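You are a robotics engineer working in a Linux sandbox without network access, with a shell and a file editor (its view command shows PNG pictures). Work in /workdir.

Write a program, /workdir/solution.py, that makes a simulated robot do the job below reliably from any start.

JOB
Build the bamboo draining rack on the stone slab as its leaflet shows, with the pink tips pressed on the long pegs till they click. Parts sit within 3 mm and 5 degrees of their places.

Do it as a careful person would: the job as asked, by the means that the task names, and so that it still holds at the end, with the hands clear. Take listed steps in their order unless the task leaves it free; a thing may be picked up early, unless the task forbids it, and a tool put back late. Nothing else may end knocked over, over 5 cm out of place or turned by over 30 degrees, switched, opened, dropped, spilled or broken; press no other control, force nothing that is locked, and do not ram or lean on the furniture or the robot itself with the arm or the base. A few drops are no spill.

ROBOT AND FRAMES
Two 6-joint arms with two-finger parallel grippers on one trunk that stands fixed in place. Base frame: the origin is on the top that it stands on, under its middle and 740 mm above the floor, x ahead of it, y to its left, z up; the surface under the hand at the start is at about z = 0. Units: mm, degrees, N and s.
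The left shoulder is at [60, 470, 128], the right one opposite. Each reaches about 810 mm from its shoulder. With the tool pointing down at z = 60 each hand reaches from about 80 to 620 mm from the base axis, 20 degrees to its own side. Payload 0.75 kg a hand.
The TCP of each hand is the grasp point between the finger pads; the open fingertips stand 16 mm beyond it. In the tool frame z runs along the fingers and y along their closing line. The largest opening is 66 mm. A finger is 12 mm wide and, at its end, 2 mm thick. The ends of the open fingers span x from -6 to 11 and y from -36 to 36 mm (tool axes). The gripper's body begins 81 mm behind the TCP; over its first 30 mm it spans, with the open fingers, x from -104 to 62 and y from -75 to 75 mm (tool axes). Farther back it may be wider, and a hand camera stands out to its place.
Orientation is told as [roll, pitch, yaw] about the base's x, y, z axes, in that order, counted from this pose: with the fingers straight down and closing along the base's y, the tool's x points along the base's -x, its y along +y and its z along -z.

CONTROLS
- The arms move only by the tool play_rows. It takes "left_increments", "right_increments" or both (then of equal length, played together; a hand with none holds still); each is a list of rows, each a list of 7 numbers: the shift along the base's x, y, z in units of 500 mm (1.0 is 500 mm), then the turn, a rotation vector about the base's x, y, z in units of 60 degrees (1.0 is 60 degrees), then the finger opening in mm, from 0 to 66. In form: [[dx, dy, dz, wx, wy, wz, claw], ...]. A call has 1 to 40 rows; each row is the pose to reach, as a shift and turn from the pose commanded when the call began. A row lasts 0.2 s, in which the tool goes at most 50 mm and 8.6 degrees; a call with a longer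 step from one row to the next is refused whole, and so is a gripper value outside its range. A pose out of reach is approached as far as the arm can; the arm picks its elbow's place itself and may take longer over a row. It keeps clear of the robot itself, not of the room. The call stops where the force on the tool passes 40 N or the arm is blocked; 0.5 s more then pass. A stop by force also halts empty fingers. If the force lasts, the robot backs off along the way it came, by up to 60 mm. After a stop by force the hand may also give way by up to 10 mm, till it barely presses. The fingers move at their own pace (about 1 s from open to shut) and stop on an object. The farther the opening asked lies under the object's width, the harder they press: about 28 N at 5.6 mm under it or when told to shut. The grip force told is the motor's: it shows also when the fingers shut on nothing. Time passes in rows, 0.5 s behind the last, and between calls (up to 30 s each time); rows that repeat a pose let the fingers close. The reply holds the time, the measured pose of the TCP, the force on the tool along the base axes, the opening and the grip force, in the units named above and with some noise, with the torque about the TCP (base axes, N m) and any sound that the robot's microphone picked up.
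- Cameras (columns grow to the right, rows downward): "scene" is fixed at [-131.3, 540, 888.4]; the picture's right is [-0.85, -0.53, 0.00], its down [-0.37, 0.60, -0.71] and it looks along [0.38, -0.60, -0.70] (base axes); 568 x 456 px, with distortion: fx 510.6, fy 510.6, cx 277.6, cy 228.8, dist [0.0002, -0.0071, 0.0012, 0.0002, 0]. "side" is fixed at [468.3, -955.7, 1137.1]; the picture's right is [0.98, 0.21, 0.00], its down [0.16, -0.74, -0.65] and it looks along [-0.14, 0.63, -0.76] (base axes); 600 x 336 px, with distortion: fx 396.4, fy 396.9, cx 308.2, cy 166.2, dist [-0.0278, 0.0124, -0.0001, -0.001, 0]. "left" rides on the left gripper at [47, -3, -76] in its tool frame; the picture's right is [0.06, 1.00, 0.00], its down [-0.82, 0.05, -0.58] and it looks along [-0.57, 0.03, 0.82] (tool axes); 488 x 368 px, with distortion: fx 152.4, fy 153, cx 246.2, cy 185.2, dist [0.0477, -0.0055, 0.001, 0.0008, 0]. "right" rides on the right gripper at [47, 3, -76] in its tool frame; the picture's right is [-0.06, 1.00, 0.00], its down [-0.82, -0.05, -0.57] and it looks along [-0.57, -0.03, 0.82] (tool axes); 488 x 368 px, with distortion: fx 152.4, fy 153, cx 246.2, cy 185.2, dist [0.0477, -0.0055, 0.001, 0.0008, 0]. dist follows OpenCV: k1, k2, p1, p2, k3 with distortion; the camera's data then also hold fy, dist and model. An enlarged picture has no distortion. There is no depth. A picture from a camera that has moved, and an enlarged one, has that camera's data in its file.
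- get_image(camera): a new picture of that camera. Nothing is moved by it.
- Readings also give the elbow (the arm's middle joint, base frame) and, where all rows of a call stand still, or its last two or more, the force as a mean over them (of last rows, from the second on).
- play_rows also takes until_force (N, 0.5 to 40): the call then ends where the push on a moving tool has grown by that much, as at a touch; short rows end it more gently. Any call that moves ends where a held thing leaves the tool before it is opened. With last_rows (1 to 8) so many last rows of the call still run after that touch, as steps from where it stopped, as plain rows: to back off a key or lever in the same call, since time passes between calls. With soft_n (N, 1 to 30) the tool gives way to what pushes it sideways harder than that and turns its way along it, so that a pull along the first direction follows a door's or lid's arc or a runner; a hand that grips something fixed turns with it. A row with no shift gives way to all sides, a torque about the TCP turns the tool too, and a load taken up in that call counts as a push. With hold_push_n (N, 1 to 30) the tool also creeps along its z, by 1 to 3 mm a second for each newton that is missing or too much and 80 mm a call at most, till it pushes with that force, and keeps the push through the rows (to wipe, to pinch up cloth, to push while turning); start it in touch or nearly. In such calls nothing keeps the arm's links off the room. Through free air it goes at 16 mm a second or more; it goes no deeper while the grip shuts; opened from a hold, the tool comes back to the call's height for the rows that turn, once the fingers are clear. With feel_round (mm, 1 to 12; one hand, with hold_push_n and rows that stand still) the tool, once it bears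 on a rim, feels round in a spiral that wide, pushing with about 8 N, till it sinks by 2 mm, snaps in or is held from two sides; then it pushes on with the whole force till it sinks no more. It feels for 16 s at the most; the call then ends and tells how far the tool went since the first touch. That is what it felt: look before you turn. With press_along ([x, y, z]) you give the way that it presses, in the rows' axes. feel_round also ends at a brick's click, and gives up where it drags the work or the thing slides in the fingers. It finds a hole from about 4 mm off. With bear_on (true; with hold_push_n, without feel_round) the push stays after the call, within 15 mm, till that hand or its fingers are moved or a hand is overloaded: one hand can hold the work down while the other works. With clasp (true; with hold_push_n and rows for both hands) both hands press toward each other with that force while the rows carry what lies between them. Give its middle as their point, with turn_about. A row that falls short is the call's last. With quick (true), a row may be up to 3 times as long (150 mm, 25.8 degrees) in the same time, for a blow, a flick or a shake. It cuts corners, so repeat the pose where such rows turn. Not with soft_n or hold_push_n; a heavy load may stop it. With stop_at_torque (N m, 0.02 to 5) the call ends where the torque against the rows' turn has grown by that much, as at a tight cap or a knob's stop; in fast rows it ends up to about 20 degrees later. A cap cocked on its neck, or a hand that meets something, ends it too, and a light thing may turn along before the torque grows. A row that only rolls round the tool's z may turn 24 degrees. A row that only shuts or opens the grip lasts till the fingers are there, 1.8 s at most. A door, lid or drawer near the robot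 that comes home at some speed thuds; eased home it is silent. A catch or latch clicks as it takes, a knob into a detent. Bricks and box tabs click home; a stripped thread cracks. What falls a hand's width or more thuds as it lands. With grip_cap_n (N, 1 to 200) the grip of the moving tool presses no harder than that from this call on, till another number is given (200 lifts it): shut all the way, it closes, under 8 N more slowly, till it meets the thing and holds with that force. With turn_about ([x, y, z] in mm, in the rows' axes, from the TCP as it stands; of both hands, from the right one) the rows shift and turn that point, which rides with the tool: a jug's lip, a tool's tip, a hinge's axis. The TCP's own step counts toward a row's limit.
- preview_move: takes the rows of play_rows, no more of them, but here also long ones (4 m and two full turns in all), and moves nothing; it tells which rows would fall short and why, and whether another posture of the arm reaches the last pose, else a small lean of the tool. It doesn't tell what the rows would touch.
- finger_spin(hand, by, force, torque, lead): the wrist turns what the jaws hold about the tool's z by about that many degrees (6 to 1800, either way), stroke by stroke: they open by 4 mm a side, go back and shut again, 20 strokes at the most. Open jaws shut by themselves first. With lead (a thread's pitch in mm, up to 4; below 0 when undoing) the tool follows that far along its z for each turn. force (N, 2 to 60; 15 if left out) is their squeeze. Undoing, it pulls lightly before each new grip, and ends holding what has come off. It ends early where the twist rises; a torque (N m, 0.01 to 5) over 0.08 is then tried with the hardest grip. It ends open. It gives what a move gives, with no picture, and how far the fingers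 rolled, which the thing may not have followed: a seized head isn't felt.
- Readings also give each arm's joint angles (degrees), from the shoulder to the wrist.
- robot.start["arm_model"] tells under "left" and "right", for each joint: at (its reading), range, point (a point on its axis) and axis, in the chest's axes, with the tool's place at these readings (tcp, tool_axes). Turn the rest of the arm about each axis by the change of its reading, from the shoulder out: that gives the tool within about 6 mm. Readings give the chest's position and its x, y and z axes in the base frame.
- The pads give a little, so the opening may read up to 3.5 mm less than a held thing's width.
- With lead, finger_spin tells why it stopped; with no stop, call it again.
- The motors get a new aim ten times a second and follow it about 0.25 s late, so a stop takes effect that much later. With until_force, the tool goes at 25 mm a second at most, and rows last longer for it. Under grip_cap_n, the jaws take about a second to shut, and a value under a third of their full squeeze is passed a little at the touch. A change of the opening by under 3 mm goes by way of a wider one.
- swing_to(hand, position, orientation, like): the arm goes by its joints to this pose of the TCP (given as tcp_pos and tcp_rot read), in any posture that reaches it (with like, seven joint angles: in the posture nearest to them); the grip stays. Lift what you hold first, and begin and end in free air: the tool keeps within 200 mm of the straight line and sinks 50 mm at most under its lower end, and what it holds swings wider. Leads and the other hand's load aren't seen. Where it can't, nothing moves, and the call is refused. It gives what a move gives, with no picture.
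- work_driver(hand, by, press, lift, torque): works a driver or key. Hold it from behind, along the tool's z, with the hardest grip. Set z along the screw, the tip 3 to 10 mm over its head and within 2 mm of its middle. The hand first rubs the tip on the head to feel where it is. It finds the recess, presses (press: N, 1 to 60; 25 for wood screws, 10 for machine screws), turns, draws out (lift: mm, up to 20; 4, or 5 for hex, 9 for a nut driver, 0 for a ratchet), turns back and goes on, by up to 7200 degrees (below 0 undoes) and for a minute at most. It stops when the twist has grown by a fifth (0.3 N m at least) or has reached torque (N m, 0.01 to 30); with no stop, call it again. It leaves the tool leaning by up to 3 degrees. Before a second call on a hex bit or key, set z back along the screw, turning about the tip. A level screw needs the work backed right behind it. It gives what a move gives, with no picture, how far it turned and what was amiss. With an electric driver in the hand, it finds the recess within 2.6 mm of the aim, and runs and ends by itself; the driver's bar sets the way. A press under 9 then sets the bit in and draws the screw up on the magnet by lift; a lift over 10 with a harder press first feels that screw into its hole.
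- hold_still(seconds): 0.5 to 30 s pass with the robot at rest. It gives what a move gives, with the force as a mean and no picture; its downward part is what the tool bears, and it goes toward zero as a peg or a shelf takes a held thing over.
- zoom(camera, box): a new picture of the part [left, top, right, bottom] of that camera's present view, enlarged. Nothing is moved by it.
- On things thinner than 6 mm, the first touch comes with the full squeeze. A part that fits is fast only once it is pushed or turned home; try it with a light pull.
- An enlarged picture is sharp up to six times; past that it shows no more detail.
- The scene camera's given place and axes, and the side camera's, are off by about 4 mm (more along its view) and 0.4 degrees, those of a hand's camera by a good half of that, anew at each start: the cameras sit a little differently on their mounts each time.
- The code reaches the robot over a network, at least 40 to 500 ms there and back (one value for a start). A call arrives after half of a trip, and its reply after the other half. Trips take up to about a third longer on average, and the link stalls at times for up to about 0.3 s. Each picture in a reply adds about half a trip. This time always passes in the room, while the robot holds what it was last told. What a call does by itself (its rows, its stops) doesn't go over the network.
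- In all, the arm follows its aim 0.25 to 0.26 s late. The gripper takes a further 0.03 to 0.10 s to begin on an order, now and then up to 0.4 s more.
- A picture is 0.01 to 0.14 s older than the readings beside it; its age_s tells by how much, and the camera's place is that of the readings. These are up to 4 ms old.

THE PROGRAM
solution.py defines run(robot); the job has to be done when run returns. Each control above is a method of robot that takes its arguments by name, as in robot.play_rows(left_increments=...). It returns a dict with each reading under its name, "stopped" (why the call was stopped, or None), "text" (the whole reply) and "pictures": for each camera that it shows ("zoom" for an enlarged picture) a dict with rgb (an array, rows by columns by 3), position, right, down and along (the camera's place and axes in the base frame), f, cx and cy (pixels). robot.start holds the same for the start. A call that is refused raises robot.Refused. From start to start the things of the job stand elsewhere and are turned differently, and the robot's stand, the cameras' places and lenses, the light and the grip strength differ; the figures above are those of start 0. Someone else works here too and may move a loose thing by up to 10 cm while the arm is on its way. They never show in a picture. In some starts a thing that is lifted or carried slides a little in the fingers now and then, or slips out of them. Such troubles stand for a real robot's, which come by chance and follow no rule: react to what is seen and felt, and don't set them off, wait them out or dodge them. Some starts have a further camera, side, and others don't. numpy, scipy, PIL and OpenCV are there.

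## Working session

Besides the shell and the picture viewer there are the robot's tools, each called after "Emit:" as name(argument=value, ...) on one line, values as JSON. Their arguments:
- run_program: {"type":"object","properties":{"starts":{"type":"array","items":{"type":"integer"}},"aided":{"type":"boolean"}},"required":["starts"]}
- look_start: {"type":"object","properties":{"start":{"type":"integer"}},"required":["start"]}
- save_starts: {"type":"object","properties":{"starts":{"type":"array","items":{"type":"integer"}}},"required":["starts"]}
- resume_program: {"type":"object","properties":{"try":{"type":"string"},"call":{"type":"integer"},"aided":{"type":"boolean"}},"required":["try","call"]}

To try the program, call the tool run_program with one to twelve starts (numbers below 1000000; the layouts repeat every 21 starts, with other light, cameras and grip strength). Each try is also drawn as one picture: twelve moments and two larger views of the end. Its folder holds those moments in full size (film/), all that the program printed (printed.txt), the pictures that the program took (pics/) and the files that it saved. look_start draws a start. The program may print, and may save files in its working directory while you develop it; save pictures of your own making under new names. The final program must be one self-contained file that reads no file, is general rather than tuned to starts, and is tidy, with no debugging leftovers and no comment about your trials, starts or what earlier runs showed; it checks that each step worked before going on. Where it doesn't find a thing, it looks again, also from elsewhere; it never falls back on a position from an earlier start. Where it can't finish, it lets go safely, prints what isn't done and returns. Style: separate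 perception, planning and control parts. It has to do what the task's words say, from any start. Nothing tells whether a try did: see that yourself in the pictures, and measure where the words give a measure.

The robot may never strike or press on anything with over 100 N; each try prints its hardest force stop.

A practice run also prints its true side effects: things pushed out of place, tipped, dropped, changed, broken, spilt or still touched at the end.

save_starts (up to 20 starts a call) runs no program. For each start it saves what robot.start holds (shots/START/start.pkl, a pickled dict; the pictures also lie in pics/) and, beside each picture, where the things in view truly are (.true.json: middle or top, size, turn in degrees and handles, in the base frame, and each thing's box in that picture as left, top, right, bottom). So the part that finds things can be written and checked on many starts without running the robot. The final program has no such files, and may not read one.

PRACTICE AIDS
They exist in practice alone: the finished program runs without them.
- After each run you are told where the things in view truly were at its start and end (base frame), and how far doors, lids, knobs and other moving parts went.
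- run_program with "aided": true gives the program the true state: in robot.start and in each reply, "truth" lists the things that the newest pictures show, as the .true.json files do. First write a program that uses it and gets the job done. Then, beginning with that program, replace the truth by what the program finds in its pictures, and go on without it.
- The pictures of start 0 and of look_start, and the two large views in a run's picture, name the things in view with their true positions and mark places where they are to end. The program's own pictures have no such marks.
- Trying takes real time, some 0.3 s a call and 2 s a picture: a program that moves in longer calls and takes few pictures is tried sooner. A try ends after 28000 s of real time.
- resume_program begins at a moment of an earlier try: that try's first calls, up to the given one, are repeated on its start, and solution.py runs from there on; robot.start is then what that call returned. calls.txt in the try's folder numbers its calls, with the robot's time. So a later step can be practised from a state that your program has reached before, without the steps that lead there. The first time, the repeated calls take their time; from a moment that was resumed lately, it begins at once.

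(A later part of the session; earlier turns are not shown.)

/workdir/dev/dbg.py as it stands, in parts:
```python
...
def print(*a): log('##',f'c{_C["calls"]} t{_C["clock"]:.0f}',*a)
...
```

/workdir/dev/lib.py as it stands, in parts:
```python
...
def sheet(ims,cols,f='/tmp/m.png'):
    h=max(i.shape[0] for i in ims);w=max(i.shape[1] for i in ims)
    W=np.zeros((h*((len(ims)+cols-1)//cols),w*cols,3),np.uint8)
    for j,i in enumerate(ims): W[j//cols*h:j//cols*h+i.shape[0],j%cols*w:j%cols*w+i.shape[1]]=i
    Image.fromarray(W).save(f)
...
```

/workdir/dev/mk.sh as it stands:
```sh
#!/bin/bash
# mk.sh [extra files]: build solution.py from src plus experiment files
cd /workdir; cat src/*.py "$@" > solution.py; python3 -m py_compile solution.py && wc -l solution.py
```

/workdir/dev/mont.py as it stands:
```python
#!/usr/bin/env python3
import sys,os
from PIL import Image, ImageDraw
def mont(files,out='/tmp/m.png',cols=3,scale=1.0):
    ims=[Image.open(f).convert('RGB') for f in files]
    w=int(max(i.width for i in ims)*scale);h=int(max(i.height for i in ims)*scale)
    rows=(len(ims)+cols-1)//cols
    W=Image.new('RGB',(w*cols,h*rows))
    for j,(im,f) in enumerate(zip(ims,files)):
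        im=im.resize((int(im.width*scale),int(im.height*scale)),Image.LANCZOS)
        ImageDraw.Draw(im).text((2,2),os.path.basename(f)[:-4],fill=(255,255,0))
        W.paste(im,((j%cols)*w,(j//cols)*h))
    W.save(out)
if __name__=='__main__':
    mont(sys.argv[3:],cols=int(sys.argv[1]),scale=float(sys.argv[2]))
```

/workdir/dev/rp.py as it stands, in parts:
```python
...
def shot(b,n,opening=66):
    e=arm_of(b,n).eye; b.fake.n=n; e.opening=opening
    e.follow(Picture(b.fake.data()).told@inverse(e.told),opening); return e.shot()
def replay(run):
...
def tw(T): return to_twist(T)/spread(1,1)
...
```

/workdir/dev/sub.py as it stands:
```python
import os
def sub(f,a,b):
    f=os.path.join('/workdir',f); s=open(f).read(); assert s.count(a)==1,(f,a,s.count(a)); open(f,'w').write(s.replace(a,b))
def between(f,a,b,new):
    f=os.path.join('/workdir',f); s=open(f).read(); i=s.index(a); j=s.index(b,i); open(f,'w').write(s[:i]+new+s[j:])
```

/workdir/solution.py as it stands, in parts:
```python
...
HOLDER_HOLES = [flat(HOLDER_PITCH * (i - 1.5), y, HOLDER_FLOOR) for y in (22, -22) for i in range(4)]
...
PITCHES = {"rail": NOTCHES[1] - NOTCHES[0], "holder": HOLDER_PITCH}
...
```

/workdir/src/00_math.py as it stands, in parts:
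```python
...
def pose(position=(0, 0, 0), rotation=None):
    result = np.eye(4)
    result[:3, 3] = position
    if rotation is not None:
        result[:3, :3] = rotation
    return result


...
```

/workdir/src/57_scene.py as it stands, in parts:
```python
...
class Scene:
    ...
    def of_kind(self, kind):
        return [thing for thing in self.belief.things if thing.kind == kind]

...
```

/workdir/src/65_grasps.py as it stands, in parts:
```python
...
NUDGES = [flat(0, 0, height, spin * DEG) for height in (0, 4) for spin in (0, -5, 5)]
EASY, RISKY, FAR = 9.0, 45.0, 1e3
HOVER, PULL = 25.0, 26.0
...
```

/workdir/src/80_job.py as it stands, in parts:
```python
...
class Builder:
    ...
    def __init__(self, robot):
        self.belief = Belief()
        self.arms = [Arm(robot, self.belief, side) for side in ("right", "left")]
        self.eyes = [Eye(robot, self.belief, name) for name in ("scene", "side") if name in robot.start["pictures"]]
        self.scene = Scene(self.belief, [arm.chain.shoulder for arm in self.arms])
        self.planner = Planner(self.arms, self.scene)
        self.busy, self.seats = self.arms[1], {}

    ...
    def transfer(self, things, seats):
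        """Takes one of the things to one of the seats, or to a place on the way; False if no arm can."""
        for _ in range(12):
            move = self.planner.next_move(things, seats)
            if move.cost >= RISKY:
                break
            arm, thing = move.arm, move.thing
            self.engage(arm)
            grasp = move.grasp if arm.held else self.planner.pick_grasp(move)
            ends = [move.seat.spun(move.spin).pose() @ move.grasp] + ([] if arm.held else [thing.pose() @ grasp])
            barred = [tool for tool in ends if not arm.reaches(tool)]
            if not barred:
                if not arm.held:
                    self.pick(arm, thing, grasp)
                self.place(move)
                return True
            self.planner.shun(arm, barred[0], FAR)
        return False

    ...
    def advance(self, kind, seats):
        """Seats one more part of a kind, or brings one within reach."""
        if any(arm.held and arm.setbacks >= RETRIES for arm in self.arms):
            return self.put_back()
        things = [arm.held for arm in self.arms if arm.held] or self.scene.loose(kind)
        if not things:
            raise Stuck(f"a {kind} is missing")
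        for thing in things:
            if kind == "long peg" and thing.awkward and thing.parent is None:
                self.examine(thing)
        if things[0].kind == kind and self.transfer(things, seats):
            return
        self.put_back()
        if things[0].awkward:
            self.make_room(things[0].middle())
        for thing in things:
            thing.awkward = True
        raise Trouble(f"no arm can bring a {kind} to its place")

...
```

```bash
cd /workdir; grep -a '^##' runs/032_start52/log.txt runs/034_start73/log.txt | cut -c1-150 | head -14; python3 dev/mont.py 2 0.8 runs/038_start10/ov/692.jpg runs/038_start10/ov/693.jpg
```

```text
runs/032_start52/log.txt:## c281 t494 setback: the right arm was stopped: stopped in row 20 (right hand): the held thing left the tool; the commanded 
runs/032_start52/log.txt:## c540 t970 setback: no arm can bring a tip to its place
runs/032_start52/log.txt:## c550 t1017 setback: the right arm was stopped: stopped in row 4 (right hand): the force on the tool passed its limit at 44
runs/032_start52/log.txt:## c559 t1056 setback: the right arm was stopped: stopped in row 4 (right hand): the force on the tool passed its limit at 45
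runs/032_start52/log.txt:## c568 t1097 setback: the right arm was stopped: stopped in row 4 (right hand): the force on the tool passed its limit at 44
runs/032_start52/log.txt:## c598 t1177 setback: no arm can bring a tip to its place
runs/034_start73/log.txt:## c364 t597 setback: the long peg has slipped out of the fingers
runs/034_start73/log.txt:## c458 t764 setback: the tip has slipped out of the fingers
runs/034_start73/log.txt:## c548 t1003 setback: the tip isn't where it was
runs/034_start73/log.txt:## c578 t1118 setback: the tip isn't where it was
runs/034_start73/log.txt:## c610 t1205 setback: the tip isn't where it was
runs/034_start73/log.txt:## c641 t1266 setback: the tip has slid in the fingers
runs/034_start73/log.txt:## c688 t1395 setback: the tip doesn't go in
runs/034_start73/log.txt:## c711 t1460 setback: the tip doesn't go in
```

View /tmp/m.png

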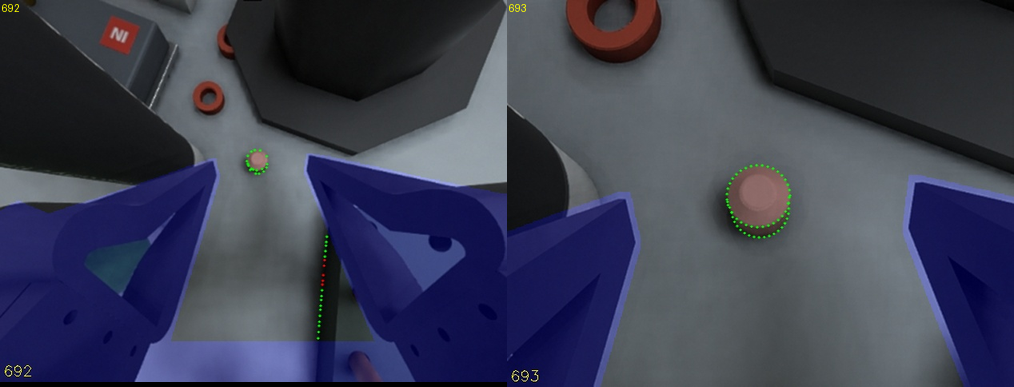

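```bash
cd /workdir; grep -a "^PICK" runs/03[248]_start*/log.txt | awk '{for(i=1;i<=NF;i++) if($i=="cost") c=$(i+1); if (c>17) print}' | sed 's/runs\///; s/.log.txt:PICK//; s/ t[0-9]* / /; s/ spin.*//; s/  */ /g' | cut -c1-100; grep -a "force on the tool passed" runs/03[0248]_start*/log.txt | grep -a '##' | sed 's/runs\///; s/.log.txt:##//; s/setback.*limit at//' | cut -c1-45
```

```text
032_start51 c513 right tip at [ 185. -434. 0.] cost 17.8 tilt 22 yaw 0
032_start52 c543 right tip at [ 203. -501. 0.] cost 36.2 tilt 40 yaw 15
032_start52 c553 right tip at [ 202. -501. 0.] cost 39.2 tilt 40 yaw 15
032_start52 c562 right tip at [ 202. -501. 0.] cost 42.2 tilt 40 yaw 15
032_start52 c601 right tip at [ 203. -501. 0.] cost 21.1 tilt 50 yaw -150
034_start63 c535 right tip at [ 110. -367. 9.] cost 24.3 tilt 40 yaw 100
034_start63 c577 right tip at [ 110. -368. 9.] cost 27.0 tilt 40 yaw 82
034_start64 c134 right rail at [ 466. -143. 11.] cost 21.7 tilt 90 yaw 77
034_start65 c614 right tip at [ 270. -494. 19.] cost 28.6 tilt 150 yaw 90
034_start70 c753 right short peg at [ 516. -147. 6.] cost 18.5 tilt 90 yaw -80
034_start72 c557 right tip at [ 185. -434. 0.] cost 20.6 tilt 32 yaw 0
034_start73 c537 right tip at [ 234. -248. 24.] cost 32.7 tilt 40 yaw 100
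034_start73 c568 right tip at [ 230. -180. 23.] cost 36.2 tilt 80 yaw 97
034_start73 c596 right tip at [ 231. -179. 23.] cost 37.1 tilt 100 yaw -95
034_start73 c793 right tip at [ 202. -500. 0.] cost 31.1 tilt 32 yaw 15
038_start10 c689 right tip at [ 202. -502. 0.] cost 41.5 tilt 40 yaw 30
038_start10 c728 right tip at [ 202. -501. 0.] cost 34.7 tilt 50 yaw -150
032_start52 c550 t1017  44 N (the readings ar
032_start52 c559 t1056  45 N (the readings ar
032_start52 c568 t1097  44 N (the readings ar
034_start63 c544 t978  42 N (the readings are
038_start10 c694 t1250  43 N (the readings ar
```

```bash
cd /workdir; cat > /tmp/e6.py <<'EOF'
exec(open('/workdir/dev/sub.py').read())
sub('src/65_grasps.py','EASY, RISKY, FAR = 9.0, 45.0, 1e3','EASY, TIGHT, RISKY, FAR = 9.0, 25.0, 45.0, 1e3')
sub('src/80_job.py','self.busy, self.seats = self.arms[1], {}','self.busy, self.seats, self.daring = self.arms[1], {}, TIGHT')
sub('src/80_job.py','if move.cost >= RISKY:','if move.cost >= self.daring:')
sub('src/80_job.py','''        """Seats one more part of a kind, or brings one within reach."""''','''        """Seats one more part of a kind, or brings one within reach; tight moves are dared only if nothing else helps."""''')
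sub('src/80_job.py','''        if things[0].kind == kind and self.transfer(things, seats):
            return
''','''        if things[0].kind == kind and self.transfer(things, seats):
            self.daring = TIGHT
            return
        self.daring = min(self.daring + 4, RISKY)
''')
EOF
python3 /tmp/e6.py; grep -n "self.seats\b\|self.seats\." src/*.py; dev/mk.sh; python3 -m pyflakes solution.py 2>&1 | head; awk 'length>135' solution.py | wc -l
```

```text
src/80_job.py:33:        self.busy, self.seats, self.daring = self.arms[1], {}, TIGHT
src/80_job.py:464:        seats = self.seats.setdefault(kind, seats_for(kind, self.scene))
2653 solution.py
python3.13: No module named pyflakes
6
```

```bash
cd /workdir; cat > /tmp/e7.py <<'EOF'
exec(open('/workdir/dev/sub.py').read())
sub('src/80_job.py','self.busy, self.seats, self.daring = self.arms[1], {}, TIGHT','self.busy, self.daring = self.arms[1], TIGHT')
sub('src/80_job.py','seats = self.seats.setdefault(kind, seats_for(kind, self.scene))','seats = seats_for(kind, self.scene)')
EOF
python3 /tmp/e7.py; cat >> dev/dbg.py <<'EOF'
_sf=seats_for
def seats_for(kind,scene): return scene.__dict__.setdefault('seats',{}).setdefault(kind,_sf(kind,scene))
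EOF
dev/mk.sh; python3 -c "
exec(open('solution.py').read())
print(HOLDER_HOLES[0][:3,3],HOLDER_HOLES[7][:3,3],PITCHES)"; cp solution.py dev/sol_039.py
```

```text
2653 solution.py
[-61.5  22.    6. ] [ 61.5 -22.    6. ] {'rail': 45.0, 'holder': 41.0}
```

Emit:
run_program(starts=[84,85,86,87,88,89,90,91,92,93,94])

```text
start 84: the program ran to its end; ended at 1126 s after 661 calls; force stops 0; side effects: none; picture: runs/039_start84/film.png
truly, at the start (base frame, mm): drip slab middle [293.0, -137.0, 11.0], turned -90.0 degrees; notched rail middle [417.0, -115.0, 19.0], turned -86.0 degrees; notched rail middle [472.0, -82.0, 19.0], turned -91.0 degrees; cross bar middle [191.0, 161.0, 10.0], turned -7.0 degrees; cross bar middle [286.0, 211.0, 10.0], turned -172.0 degrees; cross bar middle [148.0, -175.0, 10.0], turned 165.0 degrees; cross bar middle [346.0, 143.0, 10.0], turned 8.0 degrees; long peg middle [208.0, -347.0, 69.0], turned -108.0 degrees; long peg middle [248.0, -359.0, 69.0], turned -108.0 degrees; long peg middle [287.0, -372.0, 69.0], turned -108.0 degrees; long peg middle [326.0, -384.0, 69.0], turned -108.0 degrees; short peg middle [195.0, -389.0, 46.0], turned -108.0 degrees; short peg middle [234.0, -401.0, 46.0], turned -108.0 degrees; short peg middle [273.0, -414.0, 46.0], turned -108.0 degrees; short peg middle [312.0, -426.0, 46.0], turned -108.0 degrees; cup plate middle [517.0, 214.0, 7.0], turned 177.0 degrees
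truly, at the end (base frame, mm): drip slab middle [293.0, -137.0, 11.0], turned -90.0 degrees; notched rail middle [342.0, -137.0, 33.0], turned -89.0 degrees; notched rail middle [242.0, -138.0, 33.0], turned -89.0 degrees; cross bar middle [292.0, -92.0, 34.0], turned 91.0 degrees; cross bar middle [291.0, -48.0, 34.0], turned -89.0 degrees; cross bar middle [292.0, -137.0, 34.0], turned 91.0 degrees; cross bar middle [291.0, -3.0, 34.0], turned 91.0 degrees; long peg middle [341.0, -2.0, 83.0], turned -42.0 degrees; long peg middle [241.0, -48.0, 83.0], turned -60.0 degrees; long peg middle [241.0, -3.0, 83.0], turned -14.0 degrees; long peg middle [341.0, -47.0, 83.0], turned -166.0 degrees; short peg middle [242.0, -138.0, 60.0], turned -60.0 degrees; short peg middle [242.0, -93.0, 60.0], turned 1.0 degrees; short peg middle [342.0, -137.0, 60.0], turned -44.0 degrees; short peg middle [342.0, -92.0, 60.0], turned 1.0 degrees; cup plate middle [293.0, -233.0, 45.0], turned -89.0 degrees
the rack is built

start 85: the program ran to its end; ended at 1124 s after 664 calls; force stops 0; side effects: none; picture: runs/039_start85/film.png
truly, at the start (base frame, mm): drip slab middle [300.0, -145.0, 11.0], turned -89.0 degrees; notched rail middle [429.0, -116.0, 19.0], turned -94.0 degrees; notched rail middle [477.0, -135.0, 19.0], turned -90.0 degrees; cross bar middle [107.0, 49.0, 10.0], turned 2.0 degrees; cross bar middle [266.0, 166.0, 10.0], turned 8.0 degrees; cross bar middle [316.0, 154.0, 10.0], turned 3.0 degrees; cross bar middle [166.0, -1.0, 10.0], turned 164.0 degrees; long peg middle [219.0, -350.0, 69.0], turned -97.0 degrees; long peg middle [260.0, -355.0, 69.0], turned -97.0 degrees; long peg middle [300.0, -359.0, 69.0], turned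 -97.0 degrees; long peg middle [341.0, -364.0, 69.0], turned -97.0 degrees; short peg middle [214.0, -393.0, 46.0], turned -97.0 degrees; short peg middle [254.0, -398.0, 46.0], turned -97.0 degrees; short peg middle [295.0, -403.0, 46.0], turned -97.0 degrees; short peg middle [336.0, -408.0, 46.0], turned -97.0 degrees; cup plate middle [430.0, 137.0, 7.0], turned -23.0 degrees
truly, at the end (base frame, mm): drip slab middle [300.0, -145.0, 11.0], turned -89.0 degrees; notched rail middle [349.0, -145.0, 33.0], turned -89.0 degrees; notched rail middle [249.0, -146.0, 33.0], turned -89.0 degrees; cross bar middle [299.0, -145.0, 34.0], turned -89.0 degrees; cross bar middle [298.0, -55.0, 34.0], turned 91.0 degrees; cross bar middle [298.0, -10.0, 34.0], turned -89.0 degrees; cross bar middle [299.0, -100.0, 34.0], turned 91.0 degrees; long peg middle [348.0, -9.0, 83.0], turned -41.0 degrees; long peg middle [248.0, -55.0, 83.0], turned -46.0 degrees; long peg middle [248.0, -10.0, 83.0], turned -67.0 degrees; long peg middle [348.0, -55.0, 83.0], turned 1.0 degrees; short peg middle [250.0, -146.0, 60.0], turned -46.0 degrees; short peg middle [349.0, -145.0, 60.0], turned -12.0 degrees; short peg middle [349.0, -100.0, 60.0], turned 1.0 degrees; short peg middle [249.0, -101.0, 60.0], turned -14.0 degrees; cup plate middle [300.0, -240.0, 45.0], turned -89.0 degrees
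the rack is built

start 86: the program ran to its end; ended at 1667 s after 885 calls; force stops 0; side effects: none; picture: runs/039_start86/film.png
truly, at the start (base frame, mm): drip slab middle [274.0, -133.0, 11.0], turned -85.0 degrees; notched rail middle [430.0, -123.0, 19.0], turned -88.0 degrees; notched rail middle [477.0, -135.0, 19.0], turned -90.0 degrees; cross bar middle [179.0, 132.0, 10.0], turned -20.0 degrees; cross bar middle [294.0, 172.0, 10.0], turned 2.0 degrees; cross bar middle [334.0, 130.0, 10.0], turned 0.0 degrees; cross bar middle [376.0, 150.0, 10.0], turned 0.0 degrees; long peg middle [239.0, -341.0, 69.0], turned -90.0 degrees; long peg middle [280.0, -341.0, 69.0], turned -90.0 degrees; long peg middle [321.0, -341.0, 69.0], turned -90.0 degrees; long peg middle [362.0, -341.0, 69.0], turned -90.0 degrees; short peg middle [239.0, -385.0, 46.0], turned -90.0 degrees; short peg middle [280.0, -385.0, 46.0], turned -90.0 degrees; short peg middle [321.0, -385.0, 46.0], turned -90.0 degrees; short peg middle [362.0, -385.0, 46.0], turned -90.0 degrees; cup plate middle [454.0, 125.0, 7.0], turned 7.0 degrees
truly, at the end (base frame, mm): drip slab middle [274.0, -133.0, 11.0], turned -85.0 degrees; notched rail middle [224.0, -138.0, 33.0], turned -85.0 degrees; notched rail middle [324.0, -129.0, 33.0], turned -85.0 degrees; cross bar middle [274.0, -134.0, 34.0], turned 95.0 degrees; cross bar middle [266.0, -44.0, 34.0], turned 95.0 degrees; cross bar middle [270.0, -89.0, 34.0], turned -85.0 degrees; cross bar middle [262.0, 1.0, 34.0], turned 95.0 degrees; long peg middle [312.0, 6.0, 83.0], turned -24.0 degrees; long peg middle [216.0, -49.0, 83.0], turned -27.0 degrees; long peg middle [212.0, -3.0, 83.0], turned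 -25.0 degrees; long peg middle [316.0, -40.0, 83.0], turned 6.0 degrees; short peg middle [224.0, -138.0, 60.0], turned 8.0 degrees; short peg middle [220.0, -93.0, 60.0], turned -25.0 degrees; short peg middle [319.0, -84.0, 60.0], turned -7.0 degrees; short peg middle [323.0, -129.0, 60.0], turned -24.0 degrees; cup plate middle [282.0, -228.0, 45.0], turned -85.0 degrees
setback: the rail isn't where it was
setback: the right arm was stopped: stopped in row 11 (right hand): the held thing left the tool; the commanded pose is now the measured one
setback: the right arm was stopped: stopped in row 11 (right hand): the held thing left the tool; the commanded pose is now the measured one
setback: the rail isn't where it was
setback: the left arm was stopped: stopped in row 9 (left hand): the held thing left the tool; the commanded pose is now the measured one
setback: no arm can bring a bar to its place
setback: the right arm doesn't get to its aim
setback: the short peg has slipped out of the fingers
the rack is built

start 87: the program ran to its end; ended at 1529 s after 811 calls; force stops 0; side effects: none; picture: runs/039_start87/film.png
truly, at the start (base frame, mm): drip slab middle [141.0, -187.0, 11.0], turned -165.0 degrees; notched rail middle [387.0, -14.0, 19.0], turned -92.0 degrees; notched rail middle [482.0, -127.0, 19.0], turned -91.0 degrees; cross bar middle [231.0, 112.0, 10.0], turned -177.0 degrees; cross bar middle [274.0, 168.0, 10.0], turned -3.0 degrees; cross bar middle [331.0, 45.0, 10.0], turned -1.0 degrees; cross bar middle [141.0, 38.0, 10.0], turned 165.0 degrees; long peg middle [319.0, -347.0, 69.0], turned -92.0 degrees; long peg middle [360.0, -348.0, 69.0], turned -92.0 degrees; long peg middle [401.0, -350.0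, 69.0], turned -92.0 degrees; long peg middle [442.0, -351.0, 69.0], turned -92.0 degrees; short peg middle [317.0, -391.0, 46.0], turned -92.0 degrees; short peg middle [358.0, -392.0, 46.0], turned -92.0 degrees; short peg middle [399.0, -394.0, 46.0], turned -92.0 degrees; short peg middle [440.0, -395.0, 46.0], turned -92.0 degrees; cup plate middle [460.0, 130.0, 7.0], turned 5.0 degrees
truly, at the end (base frame, mm): drip slab middle [141.0, -187.0, 11.0], turned -165.0 degrees; notched rail middle [127.0, -139.0, 33.0], turned -165.0 degrees; notched rail middle [154.0, -235.0, 33.0], turned -165.0 degrees; cross bar middle [184.0, -175.0, 34.0], turned -165.0 degrees; cross bar middle [140.0, -187.0, 34.0], turned 15.0 degrees; cross bar middle [227.0, -163.0, 34.0], turned -165.0 degrees; cross bar middle [271.0, -152.0, 34.0], turned -165.0 degrees; long peg middle [284.0, -200.0, 83.0], turned -92.0 degrees; long peg middle [240.0, -212.0, 83.0], turned -30.0 degrees; long peg middle [258.0, -103.0, 83.0], turned -61.0 degrees; long peg middle [214.0, -115.0, 83.0], turned -61.0 degrees; short peg middle [171.0, -127.0, 60.0], turned -86.0 degrees; short peg middle [197.0, -223.0, 60.0], turned -86.0 degrees; short peg middle [154.0, -236.0, 60.0], turned -72.0 degrees; short peg middle [127.0, -139.0, 60.0], turned -61.0 degrees; cup plate middle [49.0, -212.0, 45.0], turned 15.0 degrees
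setback: the left arm was stopped: stopped in row 10 (left hand): the held thing left the tool; the commanded pose is now the measured one
setback: the tip isn't where it was
the rack is built

start 88: the program ran to its end; ended at 1209 s after 687 calls; force stops 0; side effects: none; picture: runs/039_start88/film.png
truly, at the start (base frame, mm): drip slab middle [308.0, -130.0, 11.0], turned -88.0 degrees; notched rail middle [428.0, -170.0, 19.0], turned -88.0 degrees; notched rail middle [476.0, -169.0, 19.0], turned -89.0 degrees; cross bar middle [241.0, 198.0, 10.0], turned 141.0 degrees; cross bar middle [148.0, 114.0, 10.0], turned 180.0 degrees; cross bar middle [337.0, 124.0, 10.0], turned 3.0 degrees; cross bar middle [393.0, 130.0, 10.0], turned -5.0 degrees; long peg middle [205.0, -333.0, 69.0], turned -107.0 degrees; long peg middle [244.0, -345.0, 69.0], turned -107.0 degrees; long peg middle [283.0, -357.0, 69.0], turned -107.0 degrees; long peg middle [322.0, -369.0, 69.0], turned -107.0 degrees; short peg middle [192.0, -375.0, 46.0], turned -107.0 degrees; short peg middle [231.0, -387.0, 46.0], turned -107.0 degrees; short peg middle [270.0, -399.0, 46.0], turned -107.0 degrees; short peg middle [309.0, -411.0, 46.0], turned -107.0 degrees; cup plate middle [464.0, 151.0, 7.0], turned -1.0 degrees
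truly, at the end (base frame, mm): drip slab middle [308.0, -130.0, 11.0], turned -88.0 degrees; notched rail middle [357.0, -128.0, 33.0], turned -87.0 degrees; notched rail middle [257.0, -132.0, 33.0], turned -87.0 degrees; cross bar middle [303.0, -40.0, 34.0], turned -87.0 degrees; cross bar middle [307.0, -130.0, 34.0], turned 93.0 degrees; cross bar middle [305.0, -85.0, 34.0], turned 93.0 degrees; cross bar middle [301.0, 5.0, 34.0], turned 92.0 degrees; long peg middle [351.0, 7.0, 83.0], turned -39.0 degrees; long peg middle [353.0, -38.0, 83.0], turned -26.0 degrees; long peg middle [251.0, 3.0, 83.0], turned -39.0 degrees; long peg middle [253.0, -42.0, 83.0], turned -45.0 degrees; short peg middle [257.0, -132.0, 60.0], turned -71.0 degrees; short peg middle [357.0, -128.0, 60.0], turned -10.0 degrees; short peg middle [355.0, -83.0, 60.0], turned 33.0 degrees; short peg middle [255.0, -87.0, 60.0], turned -31.0 degrees; cup plate middle [312.0, -225.0, 45.0], turned -88.0 degrees
setback: the bar isn't where it was
the rack is built

start 89: the program ran to its end; ended at 2278 s after 839 calls; force stops 0; side effects: none; picture: runs/039_start89/film.png
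truly, at the start (base frame, mm): drip slab middle [300.0, -135.0, 11.0], turned -90.0 degrees; notched rail middle [418.0, -199.0, 19.0], turned -89.0 degrees; notched rail middle [484.0, -171.0, 19.0], turned -86.0 degrees; cross bar middle [216.0, 148.0, 10.0], turned -18.0 degrees; cross bar middle [282.0, 131.0, 10.0], turned -176.0 degrees; cross bar middle [52.0, 158.0, 10.0], turned 18.0 degrees; cross bar middle [358.0, 114.0, 10.0], turned 2.0 degrees; long peg middle [248.0, -360.0, 69.0], turned -91.0 degrees; long peg middle [289.0, -361.0, 69.0], turned -91.0 degrees; long peg middle [330.0, -362.0, 69.0], turned -91.0 degrees; long peg middle [371.0, -363.0, 69.0], turned -91.0 degrees; short peg middle [247.0, -404.0, 46.0], turned -91.0 degrees; short peg middle [288.0, -405.0, 46.0], turned -91.0 degrees; short peg middle [329.0, -406.0, 46.0], turned -91.0 degrees; short peg middle [370.0, -407.0, 46.0], turned -91.0 degrees; cup plate middle [457.0, 86.0, 7.0], turned -13.0 degrees
truly, at the end (base frame, mm): drip slab middle [300.0, -135.0, 11.0], turned -90.0 degrees; notched rail middle [250.0, -136.0, 33.0], turned -90.0 degrees; notched rail middle [350.0, -136.0, 33.0], turned -90.0 degrees; cross bar middle [300.0, -135.0, 34.0], turned 90.0 degrees; cross bar middle [293.0, -93.0, 43.0], turned 90.0 degrees; cross bar middle [300.0, -1.0, 34.0], turned 90.0 degrees; cross bar middle [300.0, -46.0, 34.0], turned 90.0 degrees; long peg middle [512.0, -16.0, 6.0], turned -175.0 degrees; long peg middle [350.0, -46.0, 83.0], turned 56.0 degrees; long peg middle [350.0, -1.0, 83.0], turned -11.0 degrees; long peg middle [250.0, -1.0, 83.0], turned -34.0 degrees; short peg middle [246.0, -403.0, 46.0], turned -92.0 degrees; short peg middle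 [287.0, -404.0, 46.0], turned -92.0 degrees; short peg middle [328.0, -405.0, 46.0], turned -92.0 degrees; short peg middle [369.0, -406.0, 46.0], turned -92.0 degrees; cup plate middle [300.0, -231.0, 45.0], turned -90.0 degrees
setback: the right arm was stopped: stopped in row 11 (right hand): the held thing left the tool; the commanded pose is now the measured one
setback: the long peg isn't where it was
setback: the long peg isn't where it was
setback: the long peg isn't where it was
setback: the right arm doesn't get to its aim
setback: the long peg isn't where it was
setback: no arm can bring a long peg to its place
setback: the long peg isn't where it was
setback: the right arm doesn't get to its aim
setback: the right arm doesn't get to its aim
setback: the right arm doesn't get to its aim
setback: the long peg isn't where it was
setback: the right arm doesn't get to its aim
setback: the long peg isn't where it was
setback: the long peg isn't where it was
setback: the long peg isn't where it was
setback: too many setbacks with a long peg; giving up
not in place: 1 x long peg, 4 x tip, 4 x short peg, 1 x cup

start 90: the program ran to its end; ended at 1479 s after 745 calls; force stops 0; side effects: none; picture: runs/039_start90/film.png
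truly, at the start (base frame, mm): drip slab middle [300.0, -135.0, 11.0], turned -90.0 degrees; notched rail middle [411.0, -127.0, 19.0], turned -92.0 degrees; notched rail middle [480.0, -137.0, 19.0], turned -91.0 degrees; cross bar middle [113.0, 191.0, 10.0], turned 46.0 degrees; cross bar middle [316.0, 134.0, 10.0], turned 25.0 degrees; cross bar middle [124.0, -16.0, 10.0], turned 46.0 degrees; cross bar middle [473.0, 112.0, 10.0], turned 88.0 degrees; long peg middle [275.0, -354.0, 69.0], turned -102.0 degrees; long peg middle [315.0, -363.0, 69.0], turned -102.0 degrees; long peg middle [355.0, -372.0, 69.0], turned -102.0 degrees; long peg middle [395.0, -381.0, 69.0], turned -102.0 degrees; short peg middle [265.0, -397.0, 46.0], turned -102.0 degrees; short peg middle [305.0, -406.0, 46.0], turned -102.0 degrees; short peg middle [345.0, -415.0, 46.0], turned -102.0 degrees; short peg middle [385.0, -424.0, 46.0], turned -102.0 degrees; cup plate middle [536.0, 194.0, 7.0], turned 84.0 degrees
truly, at the end (base frame, mm): drip slab middle [300.0, -135.0, 11.0], turned -90.0 degrees; notched rail middle [250.0, -135.0, 33.0], turned -90.0 degrees; notched rail middle [350.0, -135.0, 33.0], turned -90.0 degrees; cross bar middle [299.0, 0.0, 34.0], turned 90.0 degrees; cross bar middle [300.0, -45.0, 34.0], turned 90.0 degrees; cross bar middle [300.0, -135.0, 34.0], turned -90.0 degrees; cross bar middle [299.0, -90.0, 34.0], turned 90.0 degrees; long peg middle [349.0, 0.0, 83.0], turned -44.0 degrees; long peg middle [350.0, -45.0, 83.0], turned -30.0 degrees; long peg middle [249.0, 0.0, 83.0], turned -29.0 degrees; long peg middle [249.0, -45.0, 83.0], turned -33.0 degrees; short peg middle [350.0, -90.0, 60.0], turned -13.0 degrees; short peg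 middle [249.0, -90.0, 60.0], turned -14.0 degrees; short peg middle [250.0, -135.0, 60.0], turned -29.0 degrees; short peg middle [350.0, -135.0, 60.0], turned -28.0 degrees; cup plate middle [299.0, -231.0, 45.0], turned -90.0 degrees
setback: the rail isn't where it was
setback: the tip doesn't go in
the rack is built

start 91: the program ran to its end; ended at 1135 s after 664 calls; force stops 0; side effects: none; picture: runs/039_start91/film.png
truly, at the start (base frame, mm): drip slab middle [300.0, -135.0, 11.0], turned -90.0 degrees; notched rail middle [430.0, -138.0, 19.0], turned -86.0 degrees; notched rail middle [490.0, -118.0, 19.0], turned -92.0 degrees; cross bar middle [133.0, -68.0, 10.0], turned 136.0 degrees; cross bar middle [114.0, 103.0, 10.0], turned -19.0 degrees; cross bar middle [410.0, 91.0, 10.0], turned -88.0 degrees; cross bar middle [261.0, 165.0, 10.0], turned 150.0 degrees; long peg middle [260.0, -383.0, 69.0], turned -67.0 degrees; long peg middle [298.0, -367.0, 69.0], turned -67.0 degrees; long peg middle [336.0, -352.0, 69.0], turned -67.0 degrees; long peg middle [373.0, -336.0, 69.0], turned -67.0 degrees; short peg middle [277.0, -424.0, 46.0], turned -67.0 degrees; short peg middle [315.0, -408.0, 46.0], turned -67.0 degrees; short peg middle [353.0, -392.0, 46.0], turned -67.0 degrees; short peg middle [390.0, -376.0, 46.0], turned -67.0 degrees; cup plate middle [514.0, 194.0, 7.0], turned 93.0 degrees
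truly, at the end (base frame, mm): drip slab middle [300.0, -135.0, 11.0], turned -90.0 degrees; notched rail middle [350.0, -135.0, 33.0], turned -90.0 degrees; notched rail middle [250.0, -135.0, 33.0], turned -90.0 degrees; cross bar middle [300.0, -135.0, 34.0], turned 90.0 degrees; cross bar middle [300.0, -90.0, 34.0], turned -90.0 degrees; cross bar middle [300.0, -45.0, 34.0], turned -90.0 degrees; cross bar middle [300.0, 0.0, 34.0], turned 90.0 degrees; long peg middle [350.0, 0.0, 83.0], turned -32.0 degrees; long peg middle [350.0, -45.0, 83.0], turned -13.0 degrees; long peg middle [250.0, -1.0, 83.0], turned -31.0 degrees; long peg middle [250.0, -46.0, 83.0], turned 0.0 degrees; short peg middle [350.0, -90.0, 60.0], turned 12.0 degrees; short peg middle [249.0, -91.0, 60.0], turned 14.0 degrees; short peg middle [350.0, -135.0, 60.0], turned -14.0 degrees; short peg middle [250.0, -135.0, 60.0], turned -1.0 degrees; cup plate middle [300.0, -231.0, 45.0], turned 90.0 degrees
setback: no arm can bring a rail to its place
the rack is built

start 92: the program ran to its end; ended at 1275 s after 696 calls; force stops 0; side effects: none; picture: runs/039_start92/film.png
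truly, at the start (base frame, mm): drip slab middle [272.0, -127.0, 11.0], turned -82.0 degrees; notched rail middle [419.0, -132.0, 19.0], turned -95.0 degrees; notched rail middle [477.0, -135.0, 19.0], turned -90.0 degrees; cross bar middle [136.0, 213.0, 10.0], turned -150.0 degrees; cross bar middle [238.0, 167.0, 10.0], turned 27.0 degrees; cross bar middle [341.0, 135.0, 10.0], turned -4.0 degrees; cross bar middle [446.0, 146.0, 10.0], turned -20.0 degrees; long peg middle [211.0, -340.0, 69.0], turned -86.0 degrees; long peg middle [252.0, -338.0, 69.0], turned -86.0 degrees; long peg middle [292.0, -335.0, 69.0], turned -86.0 degrees; long peg middle [333.0, -332.0, 69.0], turned -86.0 degrees; short peg middle [214.0, -384.0, 46.0], turned -86.0 degrees; short peg middle [255.0, -381.0, 46.0], turned -86.0 degrees; short peg middle [295.0, -379.0, 46.0], turned -86.0 degrees; short peg middle [336.0, -376.0, 46.0], turned -86.0 degrees; cup plate middle [579.0, 145.0, 7.0], turned -60.0 degrees
truly, at the end (base frame, mm): drip slab middle [272.0, -126.0, 11.0], turned -82.0 degrees; notched rail middle [321.0, -120.0, 33.0], turned -82.0 degrees; notched rail middle [222.0, -133.0, 33.0], turned -82.0 degrees; cross bar middle [254.0, 7.0, 34.0], turned -83.0 degrees; cross bar middle [259.0, -37.0, 34.0], turned -83.0 degrees; cross bar middle [271.0, -127.0, 34.0], turned 98.0 degrees; cross bar middle [265.0, -82.0, 34.0], turned 98.0 degrees; long peg middle [303.0, 13.0, 83.0], turned -33.0 degrees; long peg middle [309.0, -31.0, 83.0], turned -24.0 degrees; long peg middle [210.0, -44.0, 83.0], turned -25.0 degrees; long peg middle [204.0, 1.0, 83.0], turned -23.0 degrees; short peg middle [216.0, -89.0, 60.0], turned -6.0 degrees; short peg middle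 [222.0, -134.0, 60.0], turned -97.0 degrees; short peg middle [321.0, -120.0, 60.0], turned -22.0 degrees; short peg middle [315.0, -76.0, 60.0], turned 8.0 degrees; cup plate middle [284.0, -220.0, 45.0], turned 97.0 degrees
setback: no arm can bring a plate to its place
the rack is built

start 93: the program ran to its end; ended at 1205 s after 680 calls; force stops 0; side effects: none; picture: runs/039_start93/film.png
truly, at the start (base frame, mm): drip slab middle [165.0, -107.0, 11.0], turned -86.0 degrees; notched rail middle [407.0, -180.0, 19.0], turned -79.0 degrees; notched rail middle [477.0, -135.0, 19.0], turned -90.0 degrees; cross bar middle [185.0, 219.0, 10.0], turned 159.0 degrees; cross bar middle [265.0, 207.0, 10.0], turned -169.0 degrees; cross bar middle [327.0, 103.0, 10.0], turned 0.0 degrees; cross bar middle [381.0, 129.0, 10.0], turned 15.0 degrees; long peg middle [162.0, -334.0, 69.0], turned -82.0 degrees; long peg middle [203.0, -329.0, 69.0], turned -82.0 degrees; long peg middle [244.0, -323.0, 69.0], turned -82.0 degrees; long peg middle [284.0, -317.0, 69.0], turned -82.0 degrees; short peg middle [168.0, -378.0, 46.0], turned -82.0 degrees; short peg middle [209.0, -372.0, 46.0], turned -82.0 degrees; short peg middle [249.0, -367.0, 46.0], turned -82.0 degrees; short peg middle [290.0, -361.0, 46.0], turned -82.0 degrees; cup plate middle [458.0, 149.0, 7.0], turned 1.0 degrees
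truly, at the end (base frame, mm): drip slab middle [165.0, -107.0, 11.0], turned -86.0 degrees; notched rail middle [215.0, -103.0, 33.0], turned -86.0 degrees; notched rail middle [116.0, -110.0, 33.0], turned -86.0 degrees; cross bar middle [157.0, 28.0, 34.0], turned -86.0 degrees; cross bar middle [162.0, -62.0, 34.0], turned 94.0 degrees; cross bar middle [166.0, -107.0, 34.0], turned 94.0 degrees; cross bar middle [160.0, -17.0, 34.0], turned 94.0 degrees; long peg middle [206.0, 32.0, 83.0], turned -26.0 degrees; long peg middle [109.0, -20.0, 83.0], turned 7.0 degrees; long peg middle [209.0, -13.0, 83.0], turned -31.0 degrees; long peg middle [107.0, 25.0, 83.0], turned -28.0 degrees; short peg middle [116.0, -110.0, 60.0], turned 122.0 degrees; short peg middle [215.0, -103.0, 60.0], turned -9.0 degrees; short peg middle [212.0, -58.0, 60.0], turned -164.0 degrees; short peg middle [113.0, -65.0, 60.0], turned 14.0 degrees; cup plate middle [172.0, -202.0, 45.0], turned -86.0 degrees
setback: no arm can bring a tip to its place
setback: no arm can bring a short peg to its place
the rack is built

start 94: the program ran to its end; ended at 1110 s after 569 calls; force stops 0; side effects: none; picture: runs/039_start94/film.png
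truly, at the start (base frame, mm): drip slab middle [299.0, -130.0, 11.0], turned -90.0 degrees; notched rail middle [412.0, -172.0, 19.0], turned -88.0 degrees; notched rail middle [466.0, -167.0, 19.0], turned -92.0 degrees; cross bar middle [111.0, 56.0, 10.0], turned 10.0 degrees; cross bar middle [178.0, 14.0, 10.0], turned -4.0 degrees; cross bar middle [318.0, 130.0, 10.0], turned -26.0 degrees; cross bar middle [183.0, 221.0, 10.0], turned -24.0 degrees; long peg middle [219.0, -362.0, 69.0], turned -77.0 degrees; long peg middle [258.0, -352.0, 69.0], turned -77.0 degrees; long peg middle [298.0, -343.0, 69.0], turned -77.0 degrees; long peg middle [338.0, -333.0, 69.0], turned -77.0 degrees; short peg middle [229.0, -404.0, 46.0], turned -77.0 degrees; short peg middle [268.0, -395.0, 46.0], turned -77.0 degrees; short peg middle [308.0, -386.0, 46.0], turned -77.0 degrees; short peg middle [348.0, -376.0, 46.0], turned -77.0 degrees; cup plate middle [547.0, 237.0, 7.0], turned 174.0 degrees
truly, at the end (base frame, mm): drip slab middle [299.0, -130.0, 11.0], turned -90.0 degrees; notched rail middle [349.0, -130.0, 33.0], turned -90.0 degrees; notched rail middle [249.0, -131.0, 33.0], turned 90.0 degrees; cross bar middle [300.0, -85.0, 39.0], turned -90.0 degrees; cross bar middle [299.0, -131.0, 34.0], turned -90.0 degrees; cross bar middle [289.0, 161.0, 10.0], turned 30.0 degrees; cross bar middle [183.0, 221.0, 10.0], turned -24.0 degrees; long peg middle [219.0, -362.0, 69.0], turned -77.0 degrees; long peg middle [258.0, -352.0, 69.0], turned -77.0 degrees; long peg middle [298.0, -343.0, 69.0], turned -77.0 degrees; long peg middle [338.0, -333.0, 69.0], turned -77.0 degrees; short peg middle [229.0, -404.0, 46.0], turned -77.0 degrees; short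 peg middle [268.0, -395.0, 46.0], turned -77.0 degrees; short peg middle [308.0, -386.0, 46.0], turned -77.0 degrees; short peg middle [348.0, -376.0, 46.0], turned -77.0 degrees; cup plate middle [547.0, 237.0, 7.0], turned 174.0 degrees
setback: the rail isn't where it was
setback: the bar doesn't go in
setback: the bar has slid in the fingers
setback: the bar doesn't go in
setback: the bar has slid in the fingers
setback: the bar doesn't go in
setback: the bar has slid in the fingers
setback: the bar doesn't go in
setback: the bar has slid in the fingers
setback: the bar doesn't go in
setback: the bar has slid in the fingers
setback: the bar doesn't go in
setback: the bar has slid in the fingers
setback: the bar doesn't go in
setback: the bar has slid in the fingers
setback: the bar doesn't go in
setback: the bar has slid in the fingers
setback: the bar doesn't go in
setback: the bar has slid in the fingers
setback: too many setbacks with a bar; giving up
not in place: 2 x bar, 1 x plate, 4 x long peg, 4 x tip, 4 x short peg, 1 x cup
```

```bash
cd /workdir; cmp solution.py dev/sol_039.py && echo same; ls runs/039_start94/pics | grep png | head -70 | tr '\n' ' ' | sed 's/.png//g'
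```

```text
same
000_left 000_right 000_scene 000_side 006_zoom 007_right 011_zoom 012_right 016_zoom 017_right 021_right 026_right 031_right 034_right 038_zoom 039_right 045_left 050_left 053_left 057_zoom 058_left 061_zoom 063_left 069_right 070_zoom 074_right 075_zoom 079_right 080_zoom 084_right 085_zoom 089_right 090_zoom 096_right 097_zoom 102_right 103_zoom 108_right 109_zoom 119_right 120_zoom 124_right 125_zoom 127_zoom 138_zoom 145_right 146_zoom 155_right 156_zoom 159_right 160_zoom 162_zoom 174_zoom 179_right 181_zoom 186_right 187_zoom 191_right 192_zoom 194_zoom 203_zoom 208_right 209_zoom 216_right 217_zoom 221_right 222_zoom 224_zoom 236_zoom 244_left 
```

Emit:
save_starts(starts=[86,87,89,90,94])

```text
shots/86: start.pkl, pics/000_scene.true.json, pics/000_right.true.json, pics/000_left.true.json, pics/000_side.true.json
shots/87: start.pkl, pics/000_scene.true.json, pics/000_right.true.json, pics/000_left.true.json, pics/000_side.true.json
shots/89: start.pkl, pics/000_scene.true.json, pics/000_right.true.json, pics/000_left.true.json, pics/000_side.true.json
shots/90: start.pkl, pics/000_scene.true.json, pics/000_right.true.json, pics/000_left.true.json, pics/000_side.true.json
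shots/94: start.pkl, pics/000_scene.true.json, pics/000_right.true.json, pics/000_left.true.json, pics/000_side.true.json
```

```bash
cd /workdir; cat > /tmp/r94.py <<'EOF'
exec(open('/workdir/dev/rp.py').read())
b=replay('039_start94')
print([tw(r.pose()).round(1) for r in b.scene.of_kind('rail')])
ims=[]
for n,op in ((69,42),(70,42),(74,66),(75,66),(79,42),(80,42),(84,42),(96,42),(97,42),(102,20),(108,20),(119,20)):
    p=shot(b,n,op); ims.append(cv2.putText(cv2.resize(p.rgb,None,fx=.7,fy=.7),str(n),(4,20),0,.6,(255,255,0)))
sheet(ims,4)
EOF
python3 /tmp/r94.py
```

```text
[array([ 467.3, -165. ,   -0. ,    0. ,   -0. ,  -91.5]), array([ 413.2, -170.9,    0. ,    0. ,    0. ,  -88. ])]
```

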